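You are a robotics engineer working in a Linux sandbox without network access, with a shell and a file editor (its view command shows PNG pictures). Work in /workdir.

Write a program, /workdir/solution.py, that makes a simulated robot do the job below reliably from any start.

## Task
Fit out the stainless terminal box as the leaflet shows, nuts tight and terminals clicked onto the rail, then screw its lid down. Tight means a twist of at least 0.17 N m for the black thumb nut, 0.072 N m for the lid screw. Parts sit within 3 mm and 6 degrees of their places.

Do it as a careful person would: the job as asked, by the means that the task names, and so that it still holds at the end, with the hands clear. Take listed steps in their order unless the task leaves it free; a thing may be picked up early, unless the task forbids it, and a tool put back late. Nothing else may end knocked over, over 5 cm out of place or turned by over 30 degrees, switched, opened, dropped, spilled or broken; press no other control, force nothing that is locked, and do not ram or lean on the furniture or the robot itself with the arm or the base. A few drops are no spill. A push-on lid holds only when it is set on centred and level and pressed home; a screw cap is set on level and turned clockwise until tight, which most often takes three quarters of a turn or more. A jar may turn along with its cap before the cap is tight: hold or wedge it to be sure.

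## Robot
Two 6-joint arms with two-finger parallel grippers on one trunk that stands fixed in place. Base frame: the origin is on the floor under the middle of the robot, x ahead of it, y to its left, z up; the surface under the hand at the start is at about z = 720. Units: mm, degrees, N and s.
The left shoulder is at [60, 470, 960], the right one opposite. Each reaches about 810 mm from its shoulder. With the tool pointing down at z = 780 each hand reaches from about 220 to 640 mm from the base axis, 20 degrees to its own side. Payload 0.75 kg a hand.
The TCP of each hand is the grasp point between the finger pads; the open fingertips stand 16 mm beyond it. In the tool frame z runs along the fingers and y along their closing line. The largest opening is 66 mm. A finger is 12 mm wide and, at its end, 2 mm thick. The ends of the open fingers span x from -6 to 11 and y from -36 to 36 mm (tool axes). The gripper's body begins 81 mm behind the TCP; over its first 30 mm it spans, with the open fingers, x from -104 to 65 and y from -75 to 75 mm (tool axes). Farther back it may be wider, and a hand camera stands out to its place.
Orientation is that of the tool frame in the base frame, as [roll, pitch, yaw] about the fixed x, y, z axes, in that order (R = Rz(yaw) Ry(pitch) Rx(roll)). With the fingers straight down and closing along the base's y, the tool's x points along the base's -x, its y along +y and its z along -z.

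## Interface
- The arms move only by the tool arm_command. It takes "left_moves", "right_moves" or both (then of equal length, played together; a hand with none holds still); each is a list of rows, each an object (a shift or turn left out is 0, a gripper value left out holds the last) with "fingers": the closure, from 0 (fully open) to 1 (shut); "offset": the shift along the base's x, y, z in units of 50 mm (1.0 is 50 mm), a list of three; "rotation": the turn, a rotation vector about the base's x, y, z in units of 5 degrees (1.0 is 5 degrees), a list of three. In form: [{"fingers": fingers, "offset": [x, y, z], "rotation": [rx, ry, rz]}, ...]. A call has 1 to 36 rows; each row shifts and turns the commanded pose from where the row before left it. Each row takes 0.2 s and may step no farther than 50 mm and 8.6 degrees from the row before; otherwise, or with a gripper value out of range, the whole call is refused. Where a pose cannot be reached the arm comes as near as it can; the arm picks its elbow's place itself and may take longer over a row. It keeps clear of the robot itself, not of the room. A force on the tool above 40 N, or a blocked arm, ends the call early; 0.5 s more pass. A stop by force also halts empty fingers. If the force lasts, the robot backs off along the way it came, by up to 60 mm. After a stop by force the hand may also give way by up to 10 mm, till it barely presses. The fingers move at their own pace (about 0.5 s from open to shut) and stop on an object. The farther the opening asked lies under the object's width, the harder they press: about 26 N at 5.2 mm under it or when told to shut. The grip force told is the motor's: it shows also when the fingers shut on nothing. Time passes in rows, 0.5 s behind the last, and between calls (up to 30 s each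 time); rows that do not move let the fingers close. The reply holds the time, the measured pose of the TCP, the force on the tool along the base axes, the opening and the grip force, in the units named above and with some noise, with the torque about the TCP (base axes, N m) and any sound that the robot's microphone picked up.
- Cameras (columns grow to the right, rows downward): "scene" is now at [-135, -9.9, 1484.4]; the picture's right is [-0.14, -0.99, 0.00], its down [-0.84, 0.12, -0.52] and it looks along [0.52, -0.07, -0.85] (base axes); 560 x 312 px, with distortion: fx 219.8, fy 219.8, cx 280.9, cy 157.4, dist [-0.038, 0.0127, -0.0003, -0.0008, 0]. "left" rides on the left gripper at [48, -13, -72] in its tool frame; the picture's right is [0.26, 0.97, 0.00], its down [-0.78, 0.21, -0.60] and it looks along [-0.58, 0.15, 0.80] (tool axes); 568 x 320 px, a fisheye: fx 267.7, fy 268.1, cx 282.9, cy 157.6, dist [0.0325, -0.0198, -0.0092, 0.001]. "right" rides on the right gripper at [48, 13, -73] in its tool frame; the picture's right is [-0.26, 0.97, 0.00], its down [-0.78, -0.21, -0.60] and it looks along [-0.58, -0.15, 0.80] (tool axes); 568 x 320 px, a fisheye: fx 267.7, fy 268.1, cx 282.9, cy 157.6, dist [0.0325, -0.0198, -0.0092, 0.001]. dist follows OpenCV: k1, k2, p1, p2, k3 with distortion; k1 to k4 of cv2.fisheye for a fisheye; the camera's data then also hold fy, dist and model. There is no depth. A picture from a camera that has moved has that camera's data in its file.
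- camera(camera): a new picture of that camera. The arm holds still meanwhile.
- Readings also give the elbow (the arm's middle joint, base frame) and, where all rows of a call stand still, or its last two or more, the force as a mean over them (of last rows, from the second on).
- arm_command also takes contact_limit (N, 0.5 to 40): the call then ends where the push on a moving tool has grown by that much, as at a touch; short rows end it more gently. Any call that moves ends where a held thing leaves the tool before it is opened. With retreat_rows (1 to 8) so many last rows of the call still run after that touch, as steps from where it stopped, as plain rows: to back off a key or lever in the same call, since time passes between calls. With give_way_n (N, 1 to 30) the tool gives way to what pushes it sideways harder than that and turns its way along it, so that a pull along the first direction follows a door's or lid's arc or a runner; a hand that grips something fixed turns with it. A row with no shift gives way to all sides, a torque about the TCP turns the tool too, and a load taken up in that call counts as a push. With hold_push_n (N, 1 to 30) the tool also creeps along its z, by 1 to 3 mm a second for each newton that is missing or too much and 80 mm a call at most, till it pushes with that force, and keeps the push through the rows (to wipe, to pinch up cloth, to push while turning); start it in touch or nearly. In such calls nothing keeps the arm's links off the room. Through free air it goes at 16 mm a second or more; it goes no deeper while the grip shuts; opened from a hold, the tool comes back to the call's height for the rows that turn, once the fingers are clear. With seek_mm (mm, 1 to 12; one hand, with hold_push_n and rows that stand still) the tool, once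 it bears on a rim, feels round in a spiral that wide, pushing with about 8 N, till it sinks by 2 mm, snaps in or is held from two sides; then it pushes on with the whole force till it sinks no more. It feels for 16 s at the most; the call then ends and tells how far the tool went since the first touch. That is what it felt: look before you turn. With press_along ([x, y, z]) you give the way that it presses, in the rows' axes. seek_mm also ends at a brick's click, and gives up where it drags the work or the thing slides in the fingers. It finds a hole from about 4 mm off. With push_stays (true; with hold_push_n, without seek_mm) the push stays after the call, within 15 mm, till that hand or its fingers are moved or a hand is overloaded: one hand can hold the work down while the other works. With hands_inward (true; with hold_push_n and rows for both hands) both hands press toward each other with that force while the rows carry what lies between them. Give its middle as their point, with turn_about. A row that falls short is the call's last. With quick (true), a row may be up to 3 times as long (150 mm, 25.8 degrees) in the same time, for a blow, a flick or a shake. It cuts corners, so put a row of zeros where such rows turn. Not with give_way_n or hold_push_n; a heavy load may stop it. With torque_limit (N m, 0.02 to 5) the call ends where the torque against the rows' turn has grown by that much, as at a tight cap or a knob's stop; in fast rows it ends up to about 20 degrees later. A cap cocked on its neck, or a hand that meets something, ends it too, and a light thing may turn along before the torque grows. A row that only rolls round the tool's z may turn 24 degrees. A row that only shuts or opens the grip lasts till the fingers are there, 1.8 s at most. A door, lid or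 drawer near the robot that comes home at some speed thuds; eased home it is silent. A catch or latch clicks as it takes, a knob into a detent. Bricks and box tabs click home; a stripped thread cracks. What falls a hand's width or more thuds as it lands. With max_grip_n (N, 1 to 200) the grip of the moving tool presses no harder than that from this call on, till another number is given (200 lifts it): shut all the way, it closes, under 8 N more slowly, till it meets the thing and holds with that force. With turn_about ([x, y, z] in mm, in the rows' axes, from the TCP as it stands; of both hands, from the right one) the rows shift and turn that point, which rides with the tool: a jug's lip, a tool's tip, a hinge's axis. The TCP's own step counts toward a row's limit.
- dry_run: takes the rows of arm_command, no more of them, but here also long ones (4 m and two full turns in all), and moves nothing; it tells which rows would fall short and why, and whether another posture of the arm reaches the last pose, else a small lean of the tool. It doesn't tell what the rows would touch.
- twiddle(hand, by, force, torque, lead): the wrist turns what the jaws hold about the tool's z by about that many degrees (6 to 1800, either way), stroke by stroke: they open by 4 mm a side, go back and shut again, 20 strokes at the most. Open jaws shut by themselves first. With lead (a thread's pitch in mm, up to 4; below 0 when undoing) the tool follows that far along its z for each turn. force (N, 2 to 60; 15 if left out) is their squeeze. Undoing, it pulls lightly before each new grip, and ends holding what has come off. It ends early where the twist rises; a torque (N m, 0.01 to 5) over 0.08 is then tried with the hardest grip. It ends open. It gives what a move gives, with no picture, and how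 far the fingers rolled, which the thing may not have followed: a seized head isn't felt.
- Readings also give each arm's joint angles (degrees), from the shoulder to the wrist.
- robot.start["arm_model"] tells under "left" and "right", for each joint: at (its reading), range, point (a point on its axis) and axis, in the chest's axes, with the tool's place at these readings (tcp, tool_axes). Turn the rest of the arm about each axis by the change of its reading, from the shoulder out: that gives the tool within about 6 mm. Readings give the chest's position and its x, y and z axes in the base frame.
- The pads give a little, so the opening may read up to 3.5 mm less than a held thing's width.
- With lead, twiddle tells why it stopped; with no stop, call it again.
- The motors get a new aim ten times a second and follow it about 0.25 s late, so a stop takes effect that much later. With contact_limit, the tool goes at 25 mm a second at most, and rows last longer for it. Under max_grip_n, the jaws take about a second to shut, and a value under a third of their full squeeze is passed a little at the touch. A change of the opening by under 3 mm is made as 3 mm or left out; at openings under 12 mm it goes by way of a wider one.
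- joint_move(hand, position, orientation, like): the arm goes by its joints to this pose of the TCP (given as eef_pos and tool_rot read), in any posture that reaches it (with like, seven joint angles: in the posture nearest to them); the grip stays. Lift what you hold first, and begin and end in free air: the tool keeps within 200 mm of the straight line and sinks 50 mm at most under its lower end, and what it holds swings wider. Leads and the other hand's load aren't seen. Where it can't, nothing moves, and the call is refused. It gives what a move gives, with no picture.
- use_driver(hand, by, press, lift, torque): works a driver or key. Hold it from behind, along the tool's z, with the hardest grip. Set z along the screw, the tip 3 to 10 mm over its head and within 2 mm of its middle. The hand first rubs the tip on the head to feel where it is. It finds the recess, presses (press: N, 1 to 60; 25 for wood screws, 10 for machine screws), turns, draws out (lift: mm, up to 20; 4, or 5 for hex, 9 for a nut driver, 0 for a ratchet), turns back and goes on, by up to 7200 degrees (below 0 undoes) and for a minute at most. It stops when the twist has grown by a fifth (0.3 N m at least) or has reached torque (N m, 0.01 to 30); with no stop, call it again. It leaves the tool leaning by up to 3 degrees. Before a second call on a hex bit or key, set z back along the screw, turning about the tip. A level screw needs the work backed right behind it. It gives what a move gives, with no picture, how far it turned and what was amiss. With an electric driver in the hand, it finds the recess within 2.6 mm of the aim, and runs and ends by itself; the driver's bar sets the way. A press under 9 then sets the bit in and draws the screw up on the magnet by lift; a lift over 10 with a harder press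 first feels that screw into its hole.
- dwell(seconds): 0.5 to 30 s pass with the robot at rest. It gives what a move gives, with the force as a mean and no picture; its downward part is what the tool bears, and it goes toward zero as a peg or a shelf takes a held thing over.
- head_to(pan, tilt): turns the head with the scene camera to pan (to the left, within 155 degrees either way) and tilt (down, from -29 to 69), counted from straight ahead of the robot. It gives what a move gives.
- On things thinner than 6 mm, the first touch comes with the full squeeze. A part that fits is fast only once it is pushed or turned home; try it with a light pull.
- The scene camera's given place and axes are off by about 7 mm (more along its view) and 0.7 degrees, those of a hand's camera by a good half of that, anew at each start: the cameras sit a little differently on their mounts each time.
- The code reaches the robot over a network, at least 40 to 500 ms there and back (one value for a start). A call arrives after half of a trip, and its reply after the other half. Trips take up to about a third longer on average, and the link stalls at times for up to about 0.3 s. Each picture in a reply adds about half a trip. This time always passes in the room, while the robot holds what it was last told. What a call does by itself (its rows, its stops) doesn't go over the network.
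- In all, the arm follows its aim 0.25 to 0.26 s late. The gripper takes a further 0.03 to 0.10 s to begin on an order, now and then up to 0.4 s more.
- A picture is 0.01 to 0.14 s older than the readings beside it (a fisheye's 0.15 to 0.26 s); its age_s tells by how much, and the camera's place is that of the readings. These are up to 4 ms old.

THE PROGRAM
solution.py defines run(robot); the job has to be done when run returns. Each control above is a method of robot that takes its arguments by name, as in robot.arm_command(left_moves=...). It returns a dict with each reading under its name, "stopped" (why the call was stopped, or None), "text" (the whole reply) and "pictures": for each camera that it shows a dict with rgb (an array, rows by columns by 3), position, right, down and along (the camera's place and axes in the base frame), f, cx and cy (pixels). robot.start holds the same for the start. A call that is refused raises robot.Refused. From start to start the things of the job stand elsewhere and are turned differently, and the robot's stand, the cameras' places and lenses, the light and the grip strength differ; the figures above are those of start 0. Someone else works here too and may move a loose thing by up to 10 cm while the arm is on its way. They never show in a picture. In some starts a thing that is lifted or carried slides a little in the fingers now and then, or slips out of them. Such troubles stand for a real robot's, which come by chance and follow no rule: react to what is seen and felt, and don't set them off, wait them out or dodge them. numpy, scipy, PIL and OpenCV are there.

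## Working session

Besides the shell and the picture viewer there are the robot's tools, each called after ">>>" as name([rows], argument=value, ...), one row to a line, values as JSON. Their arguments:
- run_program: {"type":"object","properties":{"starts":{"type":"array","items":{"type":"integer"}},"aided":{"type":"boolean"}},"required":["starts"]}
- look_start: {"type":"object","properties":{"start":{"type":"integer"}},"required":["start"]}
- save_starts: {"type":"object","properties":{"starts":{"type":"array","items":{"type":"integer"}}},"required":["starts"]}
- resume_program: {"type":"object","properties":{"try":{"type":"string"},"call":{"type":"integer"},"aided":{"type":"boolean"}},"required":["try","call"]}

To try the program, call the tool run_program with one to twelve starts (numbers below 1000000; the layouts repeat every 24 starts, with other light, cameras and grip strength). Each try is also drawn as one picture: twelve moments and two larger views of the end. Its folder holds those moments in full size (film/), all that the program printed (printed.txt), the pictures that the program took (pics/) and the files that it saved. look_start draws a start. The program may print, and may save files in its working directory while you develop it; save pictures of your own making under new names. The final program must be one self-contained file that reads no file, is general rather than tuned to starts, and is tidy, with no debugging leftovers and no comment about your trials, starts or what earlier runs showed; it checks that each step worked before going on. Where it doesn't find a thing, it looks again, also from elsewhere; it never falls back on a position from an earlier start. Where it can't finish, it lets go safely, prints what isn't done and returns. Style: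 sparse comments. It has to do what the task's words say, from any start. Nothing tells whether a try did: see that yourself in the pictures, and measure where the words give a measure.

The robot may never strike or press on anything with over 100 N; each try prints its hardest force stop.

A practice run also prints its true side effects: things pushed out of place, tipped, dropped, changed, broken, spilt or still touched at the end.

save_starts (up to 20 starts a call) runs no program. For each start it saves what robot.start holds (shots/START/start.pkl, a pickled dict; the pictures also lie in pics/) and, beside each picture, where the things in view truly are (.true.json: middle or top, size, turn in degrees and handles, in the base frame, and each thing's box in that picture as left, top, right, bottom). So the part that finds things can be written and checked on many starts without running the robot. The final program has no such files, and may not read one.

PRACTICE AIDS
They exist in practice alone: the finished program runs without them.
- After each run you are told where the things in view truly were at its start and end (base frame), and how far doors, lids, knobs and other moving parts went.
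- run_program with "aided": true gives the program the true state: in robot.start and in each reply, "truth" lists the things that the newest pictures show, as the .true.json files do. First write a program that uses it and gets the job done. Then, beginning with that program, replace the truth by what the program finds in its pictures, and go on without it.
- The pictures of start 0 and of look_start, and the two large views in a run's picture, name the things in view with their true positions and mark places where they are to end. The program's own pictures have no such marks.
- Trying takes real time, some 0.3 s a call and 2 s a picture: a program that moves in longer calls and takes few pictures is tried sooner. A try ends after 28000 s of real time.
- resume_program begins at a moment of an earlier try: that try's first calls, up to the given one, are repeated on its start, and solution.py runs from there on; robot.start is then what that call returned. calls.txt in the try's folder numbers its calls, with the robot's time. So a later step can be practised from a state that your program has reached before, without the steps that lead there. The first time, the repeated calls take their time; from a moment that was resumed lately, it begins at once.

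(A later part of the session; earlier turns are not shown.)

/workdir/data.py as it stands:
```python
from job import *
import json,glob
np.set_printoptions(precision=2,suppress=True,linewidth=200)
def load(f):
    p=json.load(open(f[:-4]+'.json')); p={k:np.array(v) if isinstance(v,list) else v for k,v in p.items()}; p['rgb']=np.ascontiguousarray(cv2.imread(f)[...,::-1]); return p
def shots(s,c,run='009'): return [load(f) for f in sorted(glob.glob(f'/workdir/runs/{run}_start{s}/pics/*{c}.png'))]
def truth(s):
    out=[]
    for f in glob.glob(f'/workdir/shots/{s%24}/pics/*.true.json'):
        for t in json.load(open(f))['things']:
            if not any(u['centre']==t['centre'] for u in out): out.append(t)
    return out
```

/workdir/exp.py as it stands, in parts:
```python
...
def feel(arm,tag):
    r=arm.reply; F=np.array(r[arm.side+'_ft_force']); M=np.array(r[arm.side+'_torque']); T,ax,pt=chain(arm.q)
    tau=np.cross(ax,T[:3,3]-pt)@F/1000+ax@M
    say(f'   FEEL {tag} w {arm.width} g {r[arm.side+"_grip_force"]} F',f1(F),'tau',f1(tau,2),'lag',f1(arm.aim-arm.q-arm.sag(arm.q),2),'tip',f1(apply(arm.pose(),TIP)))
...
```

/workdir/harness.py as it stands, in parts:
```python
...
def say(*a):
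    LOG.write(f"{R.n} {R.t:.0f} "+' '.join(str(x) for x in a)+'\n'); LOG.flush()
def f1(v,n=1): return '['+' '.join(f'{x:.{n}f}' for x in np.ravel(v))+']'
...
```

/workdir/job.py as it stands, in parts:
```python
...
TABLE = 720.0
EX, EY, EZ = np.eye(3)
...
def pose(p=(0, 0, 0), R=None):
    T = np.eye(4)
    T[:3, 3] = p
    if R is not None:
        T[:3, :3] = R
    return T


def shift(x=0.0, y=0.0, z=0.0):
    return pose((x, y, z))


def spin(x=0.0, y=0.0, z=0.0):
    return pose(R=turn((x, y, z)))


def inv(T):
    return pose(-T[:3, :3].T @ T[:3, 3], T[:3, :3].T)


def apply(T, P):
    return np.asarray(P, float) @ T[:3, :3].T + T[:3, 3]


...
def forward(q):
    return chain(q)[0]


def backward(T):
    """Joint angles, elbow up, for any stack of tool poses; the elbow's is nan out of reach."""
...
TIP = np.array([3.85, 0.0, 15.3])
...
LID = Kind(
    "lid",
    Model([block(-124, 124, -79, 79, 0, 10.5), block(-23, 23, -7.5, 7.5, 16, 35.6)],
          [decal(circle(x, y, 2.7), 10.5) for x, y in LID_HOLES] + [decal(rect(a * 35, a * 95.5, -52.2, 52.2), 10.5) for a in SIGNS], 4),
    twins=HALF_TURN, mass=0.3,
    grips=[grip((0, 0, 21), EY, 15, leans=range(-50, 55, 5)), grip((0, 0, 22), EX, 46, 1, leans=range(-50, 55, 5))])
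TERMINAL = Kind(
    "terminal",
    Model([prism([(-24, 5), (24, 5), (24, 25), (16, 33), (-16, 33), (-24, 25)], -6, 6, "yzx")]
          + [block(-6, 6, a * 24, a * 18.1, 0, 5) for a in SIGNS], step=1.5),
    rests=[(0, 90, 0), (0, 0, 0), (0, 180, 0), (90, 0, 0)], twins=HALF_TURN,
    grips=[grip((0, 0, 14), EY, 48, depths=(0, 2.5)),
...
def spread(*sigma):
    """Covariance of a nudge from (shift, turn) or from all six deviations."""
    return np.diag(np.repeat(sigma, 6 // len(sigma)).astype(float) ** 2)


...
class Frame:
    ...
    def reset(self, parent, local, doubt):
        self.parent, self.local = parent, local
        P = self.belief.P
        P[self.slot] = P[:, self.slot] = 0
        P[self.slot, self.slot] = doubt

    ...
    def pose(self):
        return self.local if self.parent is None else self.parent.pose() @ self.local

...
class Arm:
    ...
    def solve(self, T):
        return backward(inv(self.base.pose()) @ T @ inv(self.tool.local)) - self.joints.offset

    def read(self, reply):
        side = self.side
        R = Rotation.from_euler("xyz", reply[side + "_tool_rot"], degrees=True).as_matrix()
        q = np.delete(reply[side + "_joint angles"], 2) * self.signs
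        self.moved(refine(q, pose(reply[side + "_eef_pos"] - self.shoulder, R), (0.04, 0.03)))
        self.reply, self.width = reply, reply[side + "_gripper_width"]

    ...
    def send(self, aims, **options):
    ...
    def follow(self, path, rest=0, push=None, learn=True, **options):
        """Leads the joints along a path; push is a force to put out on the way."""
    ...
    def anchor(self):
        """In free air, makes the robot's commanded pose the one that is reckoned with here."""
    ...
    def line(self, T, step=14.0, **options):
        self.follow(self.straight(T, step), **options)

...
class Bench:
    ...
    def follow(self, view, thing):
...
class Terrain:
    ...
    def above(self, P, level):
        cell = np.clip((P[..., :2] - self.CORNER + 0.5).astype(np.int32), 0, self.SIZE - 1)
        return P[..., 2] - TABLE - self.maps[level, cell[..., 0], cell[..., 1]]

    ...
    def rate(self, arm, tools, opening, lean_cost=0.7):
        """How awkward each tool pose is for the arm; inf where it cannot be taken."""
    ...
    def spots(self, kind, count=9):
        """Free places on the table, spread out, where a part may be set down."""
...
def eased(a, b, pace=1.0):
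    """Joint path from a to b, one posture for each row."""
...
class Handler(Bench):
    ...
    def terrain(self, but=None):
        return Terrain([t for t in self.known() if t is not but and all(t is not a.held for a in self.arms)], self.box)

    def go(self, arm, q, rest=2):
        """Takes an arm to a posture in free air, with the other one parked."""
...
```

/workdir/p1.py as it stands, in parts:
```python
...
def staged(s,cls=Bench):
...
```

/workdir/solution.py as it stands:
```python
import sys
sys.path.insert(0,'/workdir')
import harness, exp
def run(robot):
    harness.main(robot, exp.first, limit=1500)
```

```bash
cd /workdir && cat > exp2.py <<'EOF'
from harness import *
import harness,p1
from exp import feel
def park(b,n):
    s=p1.staged(n)
    for t,u in zip(b.things,s.things):
        if u.parent: t.reset(b.world,u.local,spread(0,0))
    for arm in b.arms:
        arm.follow(list(eased(arm.q, arm.q - (0, 9, 0, 0, 0, 0))) + list(eased(arm.q - (0, 9, 0, 0, 0, 0), arm.home)), 1, learn=False); arm.anchor()
def jm(arm,aim):
    T=forward(aim); q0=arm.q
    arm.read(arm.robot.joint_move(hand=arm.side,position=(T[:3,3]+arm.shoulder).tolist(),orientation=Rotation.from_matrix(T[:3,:3]).as_euler('xyz',degrees=True).tolist())); arm.aim=aim
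def sweep(arm,j,step,count,how):
    a0,q0=arm.aim.copy(),arm.q.copy(); say('SWEEP',j,how,'lag',f1(a0-q0,2))
    for k in list(range(1,count+1))+list(range(count-1,-1,-1)):
        aim=a0.copy(); aim[j]+=k*step
        if how=='row': arm.send([aim])
        elif how=='jm': jm(arm,aim)
        else: arm.send([aim+(0,0,0,0,0,3),aim])
        say(f'{k*step:5.2f}',f1(arm.q-q0,2))
def task(b,n):
    park(b,n); arm=b.arms[0]
    if n in (0,1,2,3):
        arm.follow(eased(arm.q,np.array([20,25,54,-10,72,40.]) if n!=1 else np.array([20,5,100,-60,24,40.])),2); arm.anchor(); arm.anchor()
        how={0:'row',1:'row',2:'jm',3:'detour'}[n]
        sweep(arm,0,0,3,how)
        for j,step,c in ((5,.2,7),(4,.15,7),(3,.15,7),(2,.15,12),(1,.2,12),(0,.1,8)): sweep(arm,j,step,c,how)
    else:
        ter=b.terrain(); arm.opening=0
        for lean_,far in ((0,0),(35,0),(35,90),(-35,45)):
            c=[shift(x,y,TABLE)@spin(z=yaw+far)@spin(y=180)@spin(y=lean_)@inv(pose(TIP)) for x,y in ter.spots(LID,4)+ter.spots(TERMINAL,9) for yaw in (0,20,40)]
            cost=[ter.rate(arm,shift(z=4)@T,30)+10*np.isinf(ter.rate(arm,shift(z=4)@T,66))+20*(ter.above(apply(T,TIP)+(0,0,1),4)<0)-(n==5)*np.linalg.norm(T[:2,3]-(60,-470))/100 for T in c]; T=c[int(np.argmin(cost))]
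            if not np.isfinite(min(cost)): continue
            b.go(arm,arm.solve(shift(z=30)@T)); say('PRESS',lean_,far,f1(arm.q))
            for z in range(22,-30,-4):
                arm.line(shift(z=z)@T,learn=False)
                if arm.pose()[2,3]-T[2,3]-z>5: break
            q=arm.q
            for f in (0,2,4,6,8,10,12,14,10,6,2):
                arm.follow([q],1,push=-f*EZ); feel(arm,f'press {f}')
                if arm.reply['right_ft_force'][2]>30: break
            arm.line(shift(z=40)@T,learn=False)
EOF
sed -i 's/import harness, exp$/import harness, exp2/; s/exp.first, limit=1500/exp2.task, limit=600/' solution.py; python -c "import exp2"; cat solution.py
```

```text
import sys
sys.path.insert(0,'/workdir')
import harness, exp2
def run(robot):
    harness.main(robot, exp2.task, limit=600)
```

>>> run_program(starts=[0,1,2,3,4,5], aided=true)

```text
start 0: the program ran to its end; ended at 102 s after 119 calls; force stops 0; side effects: none; picture: runs/013_start0/film.png
truly, at the start (base frame, mm): mounting plate middle [332.0, 290.0, 730.0], turned -96.0 degrees; terminal rail middle [292.0, -21.0, 737.0], turned -120.0 degrees; cable entry middle [613.0, 12.0, 737.0], turned 84.0 degrees; cable entry middle [597.0, -160.0, 737.0], turned -101.0 degrees; stainless lid middle [546.0, 254.0, 738.0], turned -92.0 degrees; black thumb nut middle [231.0, -281.0, 734.0], turned 161.0 degrees; black thumb nut middle [469.0, -269.0, 734.0], turned -42.0 degrees; green terminal middle [439.0, -349.0, 726.0], turned 27.0 degrees; grey terminal middle [281.0, -165.0, 726.0], turned 86.0 degrees; grey terminal middle [299.0, -256.0, 726.0], turned -145.0 degrees; grey terminal middle [212.0, -548.0, 726.0], turned -169.0 degrees; blue terminal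 middle [380.0, -258.0, 726.0], turned 166.0 degrees; blue terminal middle [325.0, -349.0, 726.0], turned -151.0 degrees; fuse terminal middle [488.0, -517.0, 726.0], turned -72.0 degrees; green terminal middle [343.0, -435.0, 726.0], turned 135.0 degrees; end stop middle [283.0, -523.0, 726.0], turned 142.0 degrees
truly, at the end (base frame, mm): mounting plate middle [332.0, 290.0, 730.0], turned -96.0 degrees; terminal rail middle [292.0, -21.0, 737.0], turned -120.0 degrees; cable entry middle [613.0, 12.0, 737.0], turned 84.0 degrees; cable entry middle [597.0, -160.0, 737.0], turned -101.0 degrees; stainless lid middle [546.0, 254.0, 738.0], turned -92.0 degrees; black thumb nut middle [231.0, -281.0, 734.0], turned 161.0 degrees; black thumb nut middle [469.0, -269.0, 734.0], turned -42.0 degrees; green terminal middle [439.0, -349.0, 726.0], turned 27.0 degrees; grey terminal middle [281.0, -165.0, 726.0], turned 86.0 degrees; grey terminal middle [299.0, -256.0, 726.0], turned -145.0 degrees; blue terminal middle [380.0, -258.0, 726.0], turned 166.0 degrees; blue terminal middle [325.0, -349.0, 726.0], turned -151.0 degrees; fuse terminal middle [488.0, -517.0, 726.0], turned -72.0 degrees; green terminal middle [343.0, -435.0, 726.0], turned 135.0 degrees; end stop middle [283.0, -523.0, 726.0], turned 142.0 degrees; lid screw middle [598.0, -368.0, 723.0], turned -20.0 degrees
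calls 119 pics 0 robot 102s real 80s cpu 3s

start 1: the program ran to its end; ended at 117 s after 119 calls; force stops 0; side effects: none; picture: runs/013_start1/film.png
truly, at the start (base frame, mm): mounting plate middle [406.0, 303.0, 730.0], turned 36.0 degrees; terminal rail middle [285.0, 67.0, 737.0], turned -78.0 degrees; cable entry middle [597.0, -536.0, 737.0], turned -126.0 degrees; cable entry middle [472.0, -371.0, 737.0], turned 47.0 degrees; stainless lid middle [635.0, 275.0, 738.0], turned 78.0 degrees; black thumb nut middle [316.0, -240.0, 734.0], turned -135.0 degrees; black thumb nut middle [355.0, -139.0, 734.0], turned 68.0 degrees; green terminal middle [483.0, -568.0, 726.0], turned -73.0 degrees; grey terminal middle [310.0, -369.0, 726.0], turned 21.0 degrees; grey terminal middle [279.0, -445.0, 726.0], turned -130.0 degrees; grey terminal middle [386.0, -360.0, 726.0], turned -166.0 degrees; blue terminal middle [262.0, -135.0, 726.0], turned -48.0 degrees; blue terminal middle [331.0, -598.0, 726.0], turned 27.0 degrees; fuse terminal middle [464.0, -287.0, 726.0], turned -163.0 degrees; green terminal middle [255.0, -279.0, 726.0], turned -167.0 degrees; end stop middle [710.0, -394.0, 726.0], turned -116.0 degrees
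truly, at the end (base frame, mm): mounting plate middle [406.0, 303.0, 730.0], turned 36.0 degrees; terminal rail middle [285.0, 67.0, 737.0], turned -78.0 degrees; cable entry middle [597.0, -536.0, 737.0], turned -126.0 degrees; cable entry middle [472.0, -371.0, 737.0], turned 47.0 degrees; stainless lid middle [635.0, 275.0, 738.0], turned 78.0 degrees; black thumb nut middle [316.0, -240.0, 734.0], turned -135.0 degrees; black thumb nut middle [355.0, -139.0, 734.0], turned 68.0 degrees; green terminal middle [483.0, -568.0, 726.0], turned -73.0 degrees; grey terminal middle [310.0, -369.0, 726.0], turned 21.0 degrees; grey terminal middle [279.0, -445.0, 726.0], turned -130.0 degrees; grey terminal middle [386.0, -360.0, 726.0], turned -166.0 degrees; blue terminal middle [262.0, -135.0, 726.0], turned -48.0 degrees; blue terminal middle [331.0, -598.0, 726.0], turned 27.0 degrees; fuse terminal middle [464.0, -287.0, 726.0], turned -163.0 degrees; green terminal middle [255.0, -279.0, 726.0], turned -167.0 degrees; end stop middle [710.0, -394.0, 726.0], turned -116.0 degrees
calls 119 pics 0 robot 117s real 84s cpu 3s

start 2: the program ran to its end; ended at 124 s after 119 calls; force stops 0; side effects: none; picture: runs/013_start2/film.png
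truly, at the start (base frame, mm): mounting plate middle [290.0, 179.0, 730.0], turned -92.0 degrees; terminal rail middle [304.0, -32.0, 737.0], turned -92.0 degrees; cable entry middle [599.0, -470.0, 737.0], turned 5.0 degrees; cable entry middle [287.0, -244.0, 737.0], turned 171.0 degrees; stainless lid middle [571.0, 264.0, 738.0], turned 160.0 degrees; black thumb nut middle [275.0, -296.0, 734.0], turned -85.0 degrees; black thumb nut middle [240.0, -568.0, 734.0], turned 50.0 degrees; green terminal middle [373.0, -559.0, 726.0], turned 146.0 degrees; grey terminal middle [573.0, -295.0, 726.0], turned -40.0 degrees; grey terminal middle [357.0, -293.0, 726.0], turned 4.0 degrees; grey terminal middle [624.0, -370.0, 726.0], turned -41.0 degrees; blue terminal middle [284.0, -378.0, 726.0], turned -106.0 degrees; blue terminal middle [366.0, -375.0, 726.0], turned 81.0 degrees; fuse terminal middle [561.0, -533.0, 726.0], turned 124.0 degrees; green terminal middle [283.0, -507.0, 726.0], turned 169.0 degrees; end stop middle [220.0, -235.0, 726.0], turned -42.0 degrees
truly, at the end (base frame, mm): mounting plate middle [290.0, 179.0, 730.0], turned -92.0 degrees; terminal rail middle [304.0, -32.0, 737.0], turned -92.0 degrees; cable entry middle [599.0, -470.0, 737.0], turned 5.0 degrees; cable entry middle [287.0, -244.0, 737.0], turned 171.0 degrees; stainless lid middle [571.0, 264.0, 738.0], turned 160.0 degrees; black thumb nut middle [275.0, -296.0, 734.0], turned -85.0 degrees; black thumb nut middle [240.0, -568.0, 734.0], turned 50.0 degrees; green terminal middle [373.0, -559.0, 726.0], turned 146.0 degrees; grey terminal middle [573.0, -295.0, 726.0], turned -40.0 degrees; grey terminal middle [357.0, -293.0, 726.0], turned 4.0 degrees; grey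 terminal middle [624.0, -370.0, 726.0], turned -41.0 degrees; blue terminal middle [284.0, -378.0, 726.0], turned -106.0 degrees; blue terminal middle [366.0, -375.0, 726.0], turned 81.0 degrees; fuse terminal middle [561.0, -533.0, 726.0], turned 124.0 degrees; green terminal middle [283.0, -507.0, 726.0], turned 169.0 degrees; end stop middle [220.0, -235.0, 726.0], turned -42.0 degrees
calls 119 pics 0 robot 124s real 86s cpu 3s

start 3: the program ran to its end; ended at 140 s after 119 calls; force stops 0; side effects: none; picture: runs/013_start3/film.png
truly, at the start (base frame, mm): mounting plate middle [331.0, 423.0, 730.0], turned -75.0 degrees; terminal rail middle [276.0, 200.0, 737.0], turned -112.0 degrees; cable entry middle [283.0, 23.0, 737.0], turned 86.0 degrees; cable entry middle [247.0, -92.0, 737.0], turned -9.0 degrees; stainless lid middle [529.0, 371.0, 738.0], turned -84.0 degrees; black thumb nut middle [358.0, -75.0, 734.0], turned -103.0 degrees; black thumb nut middle [354.0, -193.0, 734.0], turned -152.0 degrees; green terminal middle [625.0, -268.0, 726.0], turned -31.0 degrees; grey terminal middle [472.0, -266.0, 726.0], turned 119.0 degrees; grey terminal middle [392.0, -258.0, 726.0], turned -72.0 degrees; grey terminal middle [621.0, -137.0, 726.0], turned 115.0 degrees; blue terminal middle [345.0, 3.0, 726.0], turned 163.0 degrees; blue terminal middle [466.0, -149.0, 726.0], turned -80.0 degrees; fuse terminal middle [578.0, -388.0, 726.0], turned 68.0 degrees; green terminal middle [529.0, -297.0, 736.0], turned -163.0 degrees; end stop middle [265.0, -227.0, 726.0], turned -108.0 degrees
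truly, at the end (base frame, mm): mounting plate middle [331.0, 423.0, 730.0], turned -75.0 degrees; terminal rail middle [276.0, 200.0, 737.0], turned -112.0 degrees; cable entry middle [283.0, 23.0, 737.0], turned 86.0 degrees; cable entry middle [247.0, -92.0, 737.0], turned -9.0 degrees; stainless lid middle [529.0, 371.0, 738.0], turned -84.0 degrees; black thumb nut middle [358.0, -75.0, 734.0], turned -103.0 degrees; black thumb nut middle [354.0, -193.0, 734.0], turned -152.0 degrees; green terminal middle [625.0, -268.0, 726.0], turned -31.0 degrees; grey terminal middle [472.0, -266.0, 726.0], turned 119.0 degrees; grey terminal middle [392.0, -258.0, 726.0], turned -72.0 degrees; grey terminal middle [621.0, -137.0, 726.0], turned 115.0 degrees; blue terminal middle [345.0, 3.0, 726.0], turned 163.0 degrees; blue terminal middle [466.0, -149.0, 726.0], turned -80.0 degrees; fuse terminal middle [578.0, -388.0, 726.0], turned 68.0 degrees; green terminal middle [529.0, -297.0, 736.0], turned -163.0 degrees; end stop middle [265.0, -227.0, 726.0], turned -108.0 degrees
calls 119 pics 0 robot 140s real 95s cpu 3s

start 4: the program ran to its end; ended at 124 s after 77 calls; force stops 0; side effects: none; picture: runs/013_start4/film.png
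truly, at the start (base frame, mm): mounting plate middle [286.0, 254.0, 730.0], turned -101.0 degrees; terminal rail middle [284.0, 43.0, 737.0], turned 116.0 degrees; cable entry middle [395.0, -266.0, 737.0], turned -155.0 degrees; cable entry middle [503.0, -260.0, 737.0], turned 33.0 degrees; stainless lid middle [552.0, 427.0, 738.0], turned 168.0 degrees; black thumb nut middle [241.0, -102.0, 734.0], turned 12.0 degrees; black thumb nut middle [412.0, 232.0, 734.0], turned 113.0 degrees; green terminal middle [504.0, -435.0, 726.0], turned 141.0 degrees; grey terminal middle [254.0, -351.0, 726.0], turned 22.0 degrees; grey terminal middle [242.0, -192.0, 726.0], turned 146.0 degrees; grey terminal middle [630.0, -246.0, 726.0], turned 39.0 degrees; blue terminal middle [414.0, -183.0, 726.0], turned 47.0 degrees; blue terminal middle [691.0, -348.0, 726.0], turned -98.0 degrees; fuse terminal middle [319.0, -157.0, 726.0], turned 74.0 degrees; green terminal middle [411.0, -469.0, 726.0], turned -11.0 degrees; end stop middle [311.0, -95.0, 726.0], turned -114.0 degrees
truly, at the end (base frame, mm): mounting plate middle [286.0, 254.0, 730.0], turned -101.0 degrees; terminal rail middle [284.0, 43.0, 737.0], turned 116.0 degrees; cable entry middle [395.0, -266.0, 737.0], turned -155.0 degrees; cable entry middle [503.0, -260.0, 737.0], turned 33.0 degrees; stainless lid middle [552.0, 427.0, 738.0], turned 168.0 degrees; black thumb nut middle [241.0, -102.0, 734.0], turned 12.0 degrees; black thumb nut middle [412.0, 232.0, 734.0], turned 113.0 degrees; green terminal middle [504.0, -435.0, 726.0], turned 141.0 degrees; grey terminal middle [254.0, -351.0, 726.0], turned 22.0 degrees; grey terminal middle [242.0, -192.0, 726.0], turned 146.0 degrees; grey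 terminal middle [630.0, -246.0, 726.0], turned 39.0 degrees; blue terminal middle [414.0, -183.0, 726.0], turned 47.0 degrees; blue terminal middle [691.0, -348.0, 726.0], turned -98.0 degrees; fuse terminal middle [319.0, -157.0, 726.0], turned 74.0 degrees; green terminal middle [411.0, -469.0, 726.0], turned -11.0 degrees; end stop middle [311.0, -95.0, 726.0], turned -114.0 degrees
calls 77 pics 0 robot 124s real 81s cpu 5s

start 5: the program ran to its end; ended at 98 s after 74 calls; force stops 0; side effects: none; picture: runs/013_start5/film.png
truly, at the start (base frame, mm): mounting plate middle [368.0, 368.0, 730.0], turned -100.0 degrees; terminal rail middle [340.0, 148.0, 737.0], turned -61.0 degrees; cable entry middle [293.0, -16.0, 737.0], turned 122.0 degrees; cable entry middle [406.0, -151.0, 737.0], turned -178.0 degrees; stainless lid middle [582.0, 433.0, 738.0], turned 76.0 degrees; black thumb nut middle [449.0, 217.0, 734.0], turned -16.0 degrees; black thumb nut middle [404.0, -92.0, 734.0], turned -95.0 degrees; green terminal middle [392.0, -34.0, 726.0], turned -16.0 degrees; grey terminal middle [433.0, -206.0, 726.0], turned -86.0 degrees; grey terminal middle [660.0, -214.0, 726.0], turned 127.0 degrees; grey terminal middle [442.0, -466.0, 726.0], turned 102.0 degrees; blue terminal middle [555.0, -435.0, 726.0], turned -127.0 degrees; blue terminal middle [329.0, -130.0, 726.0], turned -133.0 degrees; fuse terminal middle [313.0, -258.0, 726.0], turned 62.0 degrees; green terminal middle [419.0, -284.0, 726.0], turned 83.0 degrees; end stop middle [518.0, -261.0, 726.0], turned -24.0 degrees
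truly, at the end (base frame, mm): mounting plate middle [368.0, 368.0, 730.0], turned -100.0 degrees; terminal rail middle [340.0, 148.0, 737.0], turned -61.0 degrees; cable entry middle [293.0, -16.0, 737.0], turned 122.0 degrees; cable entry middle [406.0, -151.0, 737.0], turned -178.0 degrees; stainless lid middle [582.0, 433.0, 738.0], turned 76.0 degrees; black thumb nut middle [449.0, 217.0, 734.0], turned -16.0 degrees; black thumb nut middle [404.0, -92.0, 734.0], turned -95.0 degrees; green terminal middle [392.0, -34.0, 726.0], turned -16.0 degrees; grey terminal middle [433.0, -206.0, 726.0], turned -86.0 degrees; grey terminal middle [660.0, -214.0, 726.0], turned 127.0 degrees; grey terminal middle [442.0, -466.0, 726.0], turned 102.0 degrees; blue terminal middle [555.0, -435.0, 726.0], turned -127.0 degrees; blue terminal middle [329.0, -130.0, 726.0], turned -133.0 degrees; fuse terminal middle [313.0, -258.0, 726.0], turned 62.0 degrees; green terminal middle [419.0, -284.0, 726.0], turned 83.0 degrees; end stop middle [518.0, -261.0, 726.0], turned -24.0 degrees
calls 74 pics 0 robot 98s real 71s cpu 5s
```

```bash
cd /workdir/runs && paste <(cut -d' ' -f3- 013_start0/log.txt | sed 's/0\.00/  . /g; s/-  \./  ./g' | cut -c1-44) <(cut -d' ' -f3- 013_start2/log.txt | sed 's/0\.00/  . /g; s/-  \./  ./g'| cut -c1-44) | sed -n '1,100p' | awk 'NR<24 || NR>52'
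```

```text
SWEEP 0 row lag [  .  -1.34 -0.15 0.06 -0.40	SWEEP 0 jm lag [0.03 -1.32 -0.22 -0.35 -0.35
   .  [  .    .    .    .    .    . ]	   .  [  .  -0.02 0.05   .  -0.04   . ]
   .  [  .    .    .    .    .    . ]	   .  [0.01 -0.03 0.07 -0.05 -0.02 0.02]
   .  [0.01   .  -0.01   .    .  0.01]	   .  [0.01 -0.03 0.08 -0.04 -0.02 0.02]
   .  [0.01   .  -0.01   .    .  0.01]	   .  [0.01 -0.03 0.08 -0.04 -0.02 0.02]
   .  [0.02   .    .  -0.04   .  0.02]	   .  [0.01 -0.06 0.11 -0.04   .  0.02]
   .  [0.02   .  -0.01 -0.04   .  0.02]	   .  [  .  -0.03 0.06 -0.04 0.03 0.01]
SWEEP 5 row lag [-0.03 -1.34 -0.13 0.11 -0.4	SWEEP 5 jm lag [0.03 -1.29 -0.28 -0.31 -0.38
 0.20 [  .  -0.01 0.02   .  0.01   . ]	 0.20 [  .    .  -0.01 -0.01 0.01 0.06]
 0.40 [-0.01 -0.01 0.01 0.16 0.01 -0.02]	 0.40 [0.01 -0.04 0.02 -0.10 0.16 0.22]
 0.60 [-0.01 -0.01 0.01 0.16 0.01 -0.02]	 0.60 [  .  -0.02 -0.04 -0.11 0.20 0.21]
 0.80 [0.01 -0.03 0.05 0.12 -0.03 0.27]	 0.80 [0.03 -0.03 -0.07 -0.11 0.06 0.54]
 1.00 [0.01 -0.03 0.05 0.12 -0.03 0.27]	 1.00 [0.03 -0.04 -0.04 -0.08 -0.01 0.59]
 1.20 [0.01 -0.02 0.04 0.11 -0.01 0.56]	 1.20 [-0.02 -0.01 0.26 -0.09 -0.42 0.87]
 1.40 [  .  -0.05 0.08 0.13 -0.02 0.79]	 1.40 [-0.01 -0.02 0.28 -0.11 -0.41 0.92]
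 1.20 [  .  -0.05 0.08 0.13 -0.02 0.79]	 1.20 [-0.02 -0.04 0.32 -0.10 -0.45 0.92]
 1.00 [-0.01 -0.07 0.06 0.25   .  0.77]	 1.00 [-0.01 -0.07 0.38 -0.11 -0.47 0.92]
 0.80 [-0.01 -0.07 0.06 0.25   .  0.77]	 0.80 [  .  -0.07 0.38 -0.11 -0.23 0.96]
 0.60 [-0.01 -0.09 0.56 0.13 -0.59 0.67]	 0.60 [-0.02 -0.09 0.39 -0.07 -0.25 0.94]
 0.40 [  .  -0.10 0.58 0.13 -0.59 0.68]	 0.40 [-0.02 -0.09 0.38 -0.07 -0.25 0.94]
 0.20 [-0.01 -0.10 0.58 0.19 -0.17 0.19]	 0.20 [  .  -0.07 0.41 -0.11 -0.66 0.69]
   .  [-0.02 -0.10 0.56 0.23 -0.17 0.17]	   .  [-0.02 -0.11 0.45 -0.06 -0.24 0.23]
SWEEP 4 row lag [-0.01 -1.25 -0.70 -0.13 -0.	SWEEP 4 jm lag [0.05 -1.17 -0.73 -0.25 -0.14
SWEEP 2 row lag [-0.02 -1.19 -0.67 -0.41 0.2	SWEEP 2 jm lag [0.03 -1.11 -0.47 -0.09 -0.23
 0.15 [  .    .  -0.03 -0.01 0.17 0.01]	 0.15 [0.01 0.01 0.20 -0.09 -0.17 0.04]
 0.30 [-0.02 -0.01   .  -0.09 0.21 0.02]	 0.30 [0.01   .  0.62 -0.07 -0.52 0.03]
 0.45 [-0.02   .  0.04 -0.07 0.19 -0.03]	 0.45 [0.04 -0.04 0.65 0.13 -0.02 0.01]
 0.60 [0.02 -0.03 0.51 -0.15 -0.08   . ]	 0.60 [0.01 -0.05 0.65 0.22 -0.10 -0.02]
 0.75 [-0.01 -0.01 0.75 -0.28 0.05 0.01]	 0.75 [0.03 -0.04 0.62 0.16 -0.18 0.04]
 0.90 [-0.02 -0.04 0.80 -0.35 0.21 -0.01]	 0.90 [0.02 -0.03 1.08 -0.11 -0.32 0.03]
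 1.05 [  .  -0.04 0.85 -0.35 0.21   . ]	 1.05 [0.04 -0.06 1.14 0.13 -0.10 0.05]
 1.20 [  .  -0.10 1.55 -0.35 -0.18 0.03]	 1.20 [0.06 -0.03 1.09 0.08 -0.04 0.06]
 1.35 [-0.01 -0.06 1.48 -0.36 0.14 0.01]	 1.35 [0.02 -0.05 1.57 0.09 -0.37 0.05]
 1.50 [-0.02 -0.07 1.50 -0.35 0.08 -0.01]	 1.50 [0.02 -0.02 1.53 -0.15 -0.19 0.04]
 1.65 [-0.03 -0.06 1.60 -0.35 -0.08 -0.01]	 1.65 [0.02 -0.08 1.62 0.01 -0.03 0.03]
 1.80 [-0.01 -0.06 1.88 -0.48 0.07 0.03]	 1.80 [0.03 -0.03 1.76 0.02 -0.05 0.01]
 1.65 [-0.02 -0.08 1.87 -0.39 0.33 -0.03]	 1.65 [0.03 -0.04 1.79 0.01 0.03 0.03]
 1.50 [-0.02 -0.09 1.79 -0.36 0.59 -0.02]	 1.50 [0.02 -0.05 1.73 0.05 0.17 0.02]
 1.35 [-0.01 -0.12 1.17 -0.32 0.95   . ]	 1.35 [0.03 -0.06 1.72 -0.11 0.08 0.03]
 1.20 [  .  -0.09 1.15 -0.36 0.50 0.02]	 1.20 [0.02 -0.06 1.20 -0.11 0.30   . ]
 1.05 [  .  -0.09 1.14 -0.36 0.44 0.02]	 1.05 [0.02 -0.03 0.67 -0.13 0.60 0.04]
 0.90 [  .  -0.10 1.13 -0.36 0.51 0.02]	 0.90 [0.01 -0.03 0.67 -0.07 0.11 -0.01]
 0.75 [-0.02 -0.15 0.78 -0.37 0.77 0.01]	 0.75 [0.02 -0.04 0.71 -0.07 0.24   . ]
 0.60 [-0.01 -0.11 0.76 -0.36 0.46 -0.01]	 0.60 [  .  -0.05 0.69 -0.12 0.32   . ]
 0.45 [  .  -0.11 0.51 -0.37 0.59 0.01]	 0.45 [  .  0.01 0.40 -0.08 -0.23 0.02]
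 0.30 [  .  -0.11 0.49 -0.36 0.52   . ]	 0.30 [  .  -0.02 0.49 -0.08 -0.31 0.02]
 0.15 [0.01 -0.10 0.26 -0.37 0.61 0.02]	 0.15 [0.02 -0.04 0.53 -0.11 -0.05   . ]
   .  [-0.02 -0.11 0.03 -0.36 0.69 -0.03]	   .  [0.01 -0.05 0.42 -0.09 0.10 0.05]
SWEEP 1 row lag [  .  -1.08 -0.71 -0.05 -0.4	SWEEP 1 jm lag [0.02 -1.06 -0.88   .  -0.33 
 0.20 [  .  -0.01 -0.02   .  -0.39 0.01]	 0.20 [0.02   .  -0.08 -0.04 0.01   . ]
 0.40 [0.02 0.03 -0.08 -0.01 -0.01 0.07]	 0.40 [0.02 0.02 -0.07 -0.03 -0.24 -0.02]
 0.60 [-0.01 0.10 -0.10   .  -0.05 -0.01]	 0.60 [0.01 0.12 -0.10 0.21 -0.21 -0.03]
 0.80 [0.04 0.22 -0.15 -0.01 -0.39 0.06]	 0.80 [-0.01 0.26 -0.06 0.20 -0.08   . ]
 1.00 [0.02 0.39 -0.14 0.01 -0.52 0.01]	 1.00 [0.01 0.50 -0.10 0.21 -0.07   . ]
 1.20 [-0.01 0.74 -0.13 0.20 -0.30 0.01]	 1.20 [0.02 0.55 -0.15 0.18 -0.36 -0.02]
 1.40 [  .  0.84 -0.12 0.08 -0.43 0.04]	 1.40 [0.02 0.63 -0.19 0.18 -0.42 -0.02]
 1.60 [  .  0.90 -0.13 0.08 -0.47 0.05]	 1.60 [0.03 0.64 0.18 0.19 -0.81 -0.03]
 1.80 [  .  1.04 -0.03 0.09 -0.62 0.03]	 1.80 [0.03 1.28 -0.21 0.13   .  -0.01]
 2.00 [  .  1.52 -0.12   .  -0.09 0.05]	 2.00 [0.03 1.40 -0.25 0.14 -0.23 -0.01]
 2.20 [0.01 1.64 -0.16 0.01 -0.14   . ]	 2.20 [0.02 1.44 -0.23 0.14 -0.29 -0.01]
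 2.40 [  .  1.79 -0.16 0.01 -0.28 0.01]	 2.40 [0.01 1.51 -0.05 0.10 -0.62 0.01]
 2.20 [  .  1.80 -0.16 0.01 -0.28 0.02]	 2.20 [0.02 1.90 -0.11 0.21 0.01   . ]
 2.00 [  .  1.83 -0.20 0.01 0.09 -0.01]	 2.00 [0.01 1.88 -0.45 0.25 0.06 -0.01]
 1.80 [  .  1.83 -0.20 0.01 -0.36 0.02]	 1.80 [0.02 1.89 -0.47 0.21 0.19   . ]
 1.60 [0.01 1.83 -0.14 0.01 -0.18 0.04]	 1.60 [-0.01 1.89 -0.46 0.10 -0.16 -0.03]
 1.40 [0.01 1.83 -0.19   .  -0.06 0.05]	 1.40 [0.01 1.90 -0.47 0.09 0.18 0.01]
 1.20 [0.02 1.83 -0.23 -0.01 0.11 0.06]	 1.20 [0.01 1.88 -0.50 0.09 0.19   . ]
 1.00 [0.01 1.78 -0.28 0.08 -0.24 0.05]	 1.00 [0.02 1.84 -0.45 0.01 -0.23 -0.01]
 0.80 [0.02 1.79 -0.31 -0.07 -0.21 0.02]	 0.80 [0.02 1.81 -0.42 0.02 -0.21 -0.01]
 0.60 [0.01 1.73 -0.28 -0.08 0.10 0.03]	 0.60 [0.01 1.76 -0.40 0.01 0.17   . ]
 0.40 [0.03 1.26 -0.32 -0.07 -0.28 0.03]	 0.40 [0.03 1.43 -0.44 0.09 0.17 -0.01]
```

```bash
cd /workdir && cat > k3.py <<'EOF'
from dev import *
np.set_printoptions(precision=2,suppress=True,linewidth=200,sign=' ',floatmode='fixed')
D={}
for s in (0,1,3):
    R=[r for r in pickle.load(open(f'runs/013_start{s}/rec.pkl','rb')) if r[0]>7]
    aim=np.array([r[3] for r in R]); q=np.array([r[4] for r in R]); e=q-aim; e-=e.mean(0); D[s]=aim,e
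    print(s,len(R),e.std(0)); print(np.corrcoef(e.T)[4], np.corrcoef(e.T)[3])
sh=np.array([60,-470,960.1])
def test(name,f,steps):
    out=[]
    for d in steps:
        c=[]
        for s,(aim,e) in D.items():
            T=forward(aim); U=f(T.copy(),d); p=backward(U)-aim
            c+= [np.corrcoef(p[:,j],e[:,j])[0,1] for j in (3,4)]
        out.append((np.nanmean(c),d,np.array(c)))
    print(name,*sorted(out,key=lambda o:-o[0])[:2])
def eul(T,d): T[:,:3,:3]=Rotation.from_euler('xyz',np.round(Rotation.from_matrix(T[:,:3,:3]).as_euler('xyz',degrees=True)/d)*d,degrees=True).as_matrix(); return T
def rv(T,d): T[:,:3,:3]=Rotation.from_rotvec(np.round(Rotation.from_matrix(T[:,:3,:3]).as_rotvec(degrees=True)/d)*d,degrees=True).as_matrix(); return T
def qu(T,d): T[:,:3,:3]=Rotation.from_quat(np.round(Rotation.from_matrix(T[:,:3,:3]).as_quat()/d)*d).as_matrix(); return T
def ps(T,d): T[:,:3,3]=np.round((T[:,:3,3]+sh)/d)*d-sh; return T
test('euler',eul,[.1,.2,.25,.3,.4,.5,.573,1,.286,.3516,.703]); test('rv',rv,[.1,.2,.25,.3,.4,.5,.573,1,.286]); test('quat',qu,[.001,.002,.0025,.004,.005,.01,1/128,1/256]); test('pos',ps,[.25,.5,1,2])
aim,e=D[3]
for i in range(6,50): print((aim[i]-aim[5])[3:],e[i])
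EOF
python k3.py 2>/dev/null
```

```text
0 112 [ 0.09  0.37  0.21  0.13  0.25  0.15]
[ 0.19  0.29 -0.49 -0.30  1.00 -0.24] [ 0.19 -0.30  0.20  1.00 -0.30 -0.05]
1 112 [ 0.10  0.34  0.19  0.45  0.19  0.44]
[-0.01 -0.36 -0.01 -0.05  1.00  0.12] [ 0.01  0.08  0.06  1.00 -0.05 -0.88]
3 112 [ 0.08  0.33  0.19  0.09  0.20  0.16]
[-0.09  0.12 -0.45 -0.01  1.00 -0.09] [-0.06 -0.14  0.15  1.00 -0.01 -0.40]
euler (np.float64(0.09765981979804679), 0.703, array([ 0.28,  0.04, -0.03, -0.02,  0.22,  0.10])) (np.float64(0.042210610075720634), 0.25, array([ 0.05, -0.14,  0.08,  0.18, -0.04,  0.12]))
rv (np.float64(0.08685518923580365), 0.573, array([ 0.09,  0.15,  0.12,  0.04,  0.04,  0.08])) (np.float64(0.0399893945932673), 0.286, array([ 0.02, -0.04,  0.09, -0.02,  0.01,  0.18]))
quat (np.float64(0.040650331797097115), 0.01, array([-0.11,  0.13,  0.01, -0.02,  0.02,  0.22])) (np.float64(0.03702456551050084), 0.0025, array([-0.03,  0.22, -0.01,  0.15, -0.07, -0.04]))
pos (np.float64(0.06768929184701494), 2, array([-0.06,  0.07,  0.14,  0.11,  0.07,  0.09])) (np.float64(0.02631791249790961), 0.5, array([-0.01,  0.12, -0.13,  0.07,  0.01,  0.09]))
[ 0.00  0.00  0.20] [-0.01 -0.03  0.02 -0.01  0.19  0.17]
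[ 0.00  0.00  0.40] [-0.02 -0.06  0.03 -0.01 -0.18 -0.17]
[ 0.00  0.00  0.60] [-0.03 -0.06 -0.01  0.27  0.20 -0.23]
[ 0.00  0.00  0.80] [-0.02 -0.03 -0.06 -0.01  0.19 -0.03]
[ 0.00  0.00  1.00] [-0.00 -0.02 -0.08 -0.08  0.19 -0.12]
[ 0.00  0.00  1.20] [-0.01 -0.04 -0.09 -0.05  0.11 -0.15]
[ 0.00  0.00  1.40] [-0.03 -0.03 -0.20  0.05  0.16 -0.04]
[ 0.00  0.00  1.20] [-0.02 -0.05 -0.25 -0.18  0.19  0.40]
[ 0.00  0.00  1.00] [-0.01 -0.06 -0.05 -0.14 -0.30 -0.07]
[ 0.00  0.00  0.80] [-0.01 -0.04 -0.05 -0.09  0.01  0.25]
[ 0.00  0.00  0.60] [-0.02 -0.03 -0.07 -0.00 -0.08  0.01]
[ 0.00  0.00  0.40] [-0.02 -0.06 -0.06  0.13 -0.07 -0.23]
[ 0.00  0.00  0.20] [ 0.01 -0.10  0.05  0.05  0.18 -0.02]
[ 0.00  0.00  0.00] [-0.00 -0.08  0.01 -0.06  0.00 -0.12]
[ 0.00  0.15  0.00] [-0.03 -0.07  0.01  0.13 -0.04 -0.24]
[ 0.00  0.30  0.00] [-0.02 -0.06  0.00  0.05  0.17 -0.25]
[ 0.00  0.45  0.00] [ 0.00 -0.06  0.37  0.04 -0.51 -0.02]
[ 0.00  0.60  0.00] [ 0.01 -0.06  0.41  0.12 -0.08 -0.21]
[ 0.00  0.75  0.00] [ 0.00 -0.05  0.25  0.08  0.04 -0.22]
[ 0.00  0.90  0.00] [-0.02 -0.06  0.23  0.05 -0.06 -0.13]
[ 0.00  1.05  0.00] [-0.01 -0.08  0.27 -0.07 -0.41  0.15]
[ 0.00  0.90  0.00] [-0.02 -0.10  0.08  0.03  0.01 -0.21]
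[ 0.00  0.75  0.00] [-0.02 -0.10  0.13  0.04 -0.06 -0.21]
[ 0.00  0.60  0.00] [-0.02 -0.10  0.08 -0.02 -0.02  0.11]
[ 0.00  0.45  0.00] [-0.01 -0.11  0.10  0.00 -0.02 -0.08]
[ 0.00  0.30  0.00] [-0.01 -0.14  0.15 -0.09  0.10  0.11]
[ 0.00  0.15  0.00] [ 0.02 -0.12  0.11  0.01  0.05 -0.09]
[ 0.00  0.00  0.00] [ 0.01 -0.12  0.08  0.04  0.09  0.08]
[ 0.15  0.00  0.00] [-0.00 -0.15  0.14 -0.06 -0.17  0.04]
[ 0.30  0.00  0.00] [-0.01 -0.14  0.12  0.03  0.02 -0.10]
[ 0.45  0.00  0.00] [-0.01 -0.14  0.16 -0.15 -0.06 -0.10]
[ 0.60  0.00  0.00] [ 0.01 -0.10  0.16 -0.17 -0.21 -0.01]
[ 0.75  0.00  0.00] [ 0.02 -0.14  0.19 -0.26  0.10 -0.09]
[ 0.90  0.00  0.00] [-0.01 -0.14  0.16 -0.11 -0.14 -0.02]
[ 1.05  0.00  0.00] [ 0.01 -0.15  0.19  0.00 -0.15  0.06]
[ 0.90  0.00  0.00] [-0.00 -0.12  0.16 -0.19  0.14  0.12]
[ 0.75  0.00  0.00] [-0.00 -0.13  0.14  0.05  0.12  0.10]
[ 0.60  0.00  0.00] [ 0.01 -0.13  0.12  0.00  0.13  0.08]
[ 0.45  0.00  0.00] [ 0.00 -0.10  0.02 -0.01  0.14 -0.35]
[ 0.30  0.00  0.00] [-0.00 -0.11  0.00  0.10 -0.00 -0.32]
[ 0.15  0.00  0.00] [ 0.00 -0.10  0.00  0.16 -0.08  0.12]
[ 0.00  0.00  0.00] [-0.02 -0.12  0.00  0.04 -0.05 -0.19]
[ 0.00  0.00  0.00] [-0.01 -0.13 -0.11 -0.01  0.13  0.11]
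[ 0.00  0.00  0.00] [ 0.00 -0.12 -0.23 -0.08  0.02  0.07]
```

```bash
cd /workdir && cat >> k3.py <<'EOF'
print()
import glob
for s,(aim,e) in D.items():
    T=forward(aim); r=Rotation.from_matrix(T[:,:3,:3])
    feats={'eul':np.degrees(np.unwrap(r.as_euler('xyz'),axis=0)),'quat':r.as_quat()*114.6,'mat':T[:,:3,:3].reshape(-1,9)*57.3,'pos':T[:,:3,3],'q':aim}
    for j in (3,4):
        best=[]
        for name,X in feats.items():
            for c in range(X.shape[1]):
                ds=1/np.linspace(.7,7,600); z=np.exp(2j*np.pi*X[:,c][None]/ds[:,None]); z-=z.mean(1,keepdims=True)
                p=np.abs(z@e[:,j])/np.linalg.norm(z,axis=1)/np.linalg.norm(e[:,j]); best.append((round(p.max(),2),name,c,round(ds[p.argmax()],3)))
        print(s,j,sorted(best)[::-1][:4])
EOF
python k3.py 2>/dev/null | tail -6 | sed 's/np.float64//g'; cd runs;  cut -d' ' -f3- 013_start1/log.txt | sed 's/0\.00/  . /g; s/-  \./  ./g' | cut -c1-50 | sed -n '8,22p;102,118p'
```

```text
0 3 [((0.28), 'q', 0, (1.429)), ((0.26), 'pos', 2, (0.167)), ((0.22), 'pos', 0, (0.29)), ((0.21), 'pos', 1, (0.191))]
0 4 [((0.34), 'q', 2, (0.15)), ((0.3), 'mat', 8, (1.429)), ((0.29), 'pos', 2, (0.146)), ((0.27), 'quat', 1, (1.429))]
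1 3 [((0.39), 'q', 5, (0.2)), ((0.3), 'pos', 2, (0.173)), ((0.26), 'quat', 3, (0.789)), ((0.26), 'q', 1, (0.2))]
1 4 [((0.41), 'q', 4, (0.15)), ((0.26), 'mat', 5, (1.429)), ((0.24), 'quat', 2, (1.429)), ((0.24), 'q', 2, (0.15))]
3 3 [((0.28), 'mat', 1, (1.293)), ((0.25), 'q', 3, (0.159)), ((0.24), 'quat', 1, (0.218)), ((0.23), 'pos', 1, (0.15))]
3 4 [((0.24), 'pos', 2, (0.484)), ((0.21), 'pos', 1, (0.751)), ((0.21), 'mat', 0, (0.152)), ((0.2), 'quat', 2, (0.157))]
SWEEP 5 row lag [-0.05 -0.88 -0.69 -0.15 -0.01 -0.
 0.20 [  .    .  -0.01 -0.08 -0.01 0.02]
 0.40 [  .    .  -0.01 -0.08 -0.01 0.02]
 0.60 [0.01 -0.02   .  -0.08   .  0.02]
 0.80 [  .    .  -0.02 -0.08 -0.01 0.02]
 1.00 [-0.02 -0.02   .  -0.56   .  1.43]
 1.20 [  .  -0.01   .  -0.89 0.09 1.79]
 1.40 [-0.01 -0.02 0.01 -0.89 0.04 1.77]
 1.20 [-0.01 -0.03 0.04 -0.89 0.04 1.77]
 1.00 [  .  -0.02 0.02 -0.89 0.09 1.77]
 0.80 [-0.02 -0.03 0.01 0.49 0.09 0.36]
 0.60 [-0.02 -0.03 0.02 0.70 0.05 0.17]
 0.40 [  .  -0.03 -0.01 -0.93 0.24 1.05]
 0.20 [0.01 0.01 -0.06 0.69 0.25 -0.61]
   .  [0.01   .  -0.07 0.77 0.22 -0.66]
   .  [-0.01 0.89 -0.26 -0.43 -0.51 0.38]
SWEEP 0 row lag [-0.02 -1.70 -0.60 -0.24 0.13 0.01
 0.10 [  .  -0.03   .  0.10 0.10 -0.07]
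 0.20 [-0.02 -0.06 0.02 0.10 0.24 -0.10]
 0.30 [0.02 -0.16 0.02 -0.05 0.35 -0.08]
 0.40 [0.06 -0.31 -0.02 0.14 0.41 -0.07]
 0.50 [0.08 -0.33 -0.01 0.14 0.42 -0.07]
 0.60 [0.17 -0.37 0.04 0.13 0.39 -0.10]
 0.70 [0.40 -0.38 0.01 -0.05 0.21 -0.06]
 0.80 [0.41 -0.38 0.02 -0.30 -0.09 0.10]
 0.70 [0.41 -0.40 0.05 -0.30 -0.09 0.10]
 0.60 [0.43 -0.42 0.04 0.13 -0.07 -0.07]
 0.50 [0.43 -0.41 0.03 -0.61 0.13 0.41]
 0.40 [0.45 -0.47 0.05 0.01 0.26 0.11]
 0.30 [0.45 -0.47 0.03 0.04 0.21 0.02]
 0.20 [0.43 -0.49 0.03 0.20 0.10 -0.09]
 0.10 [0.35 -0.51 0.05 0.42 -0.09 -0.50]
```

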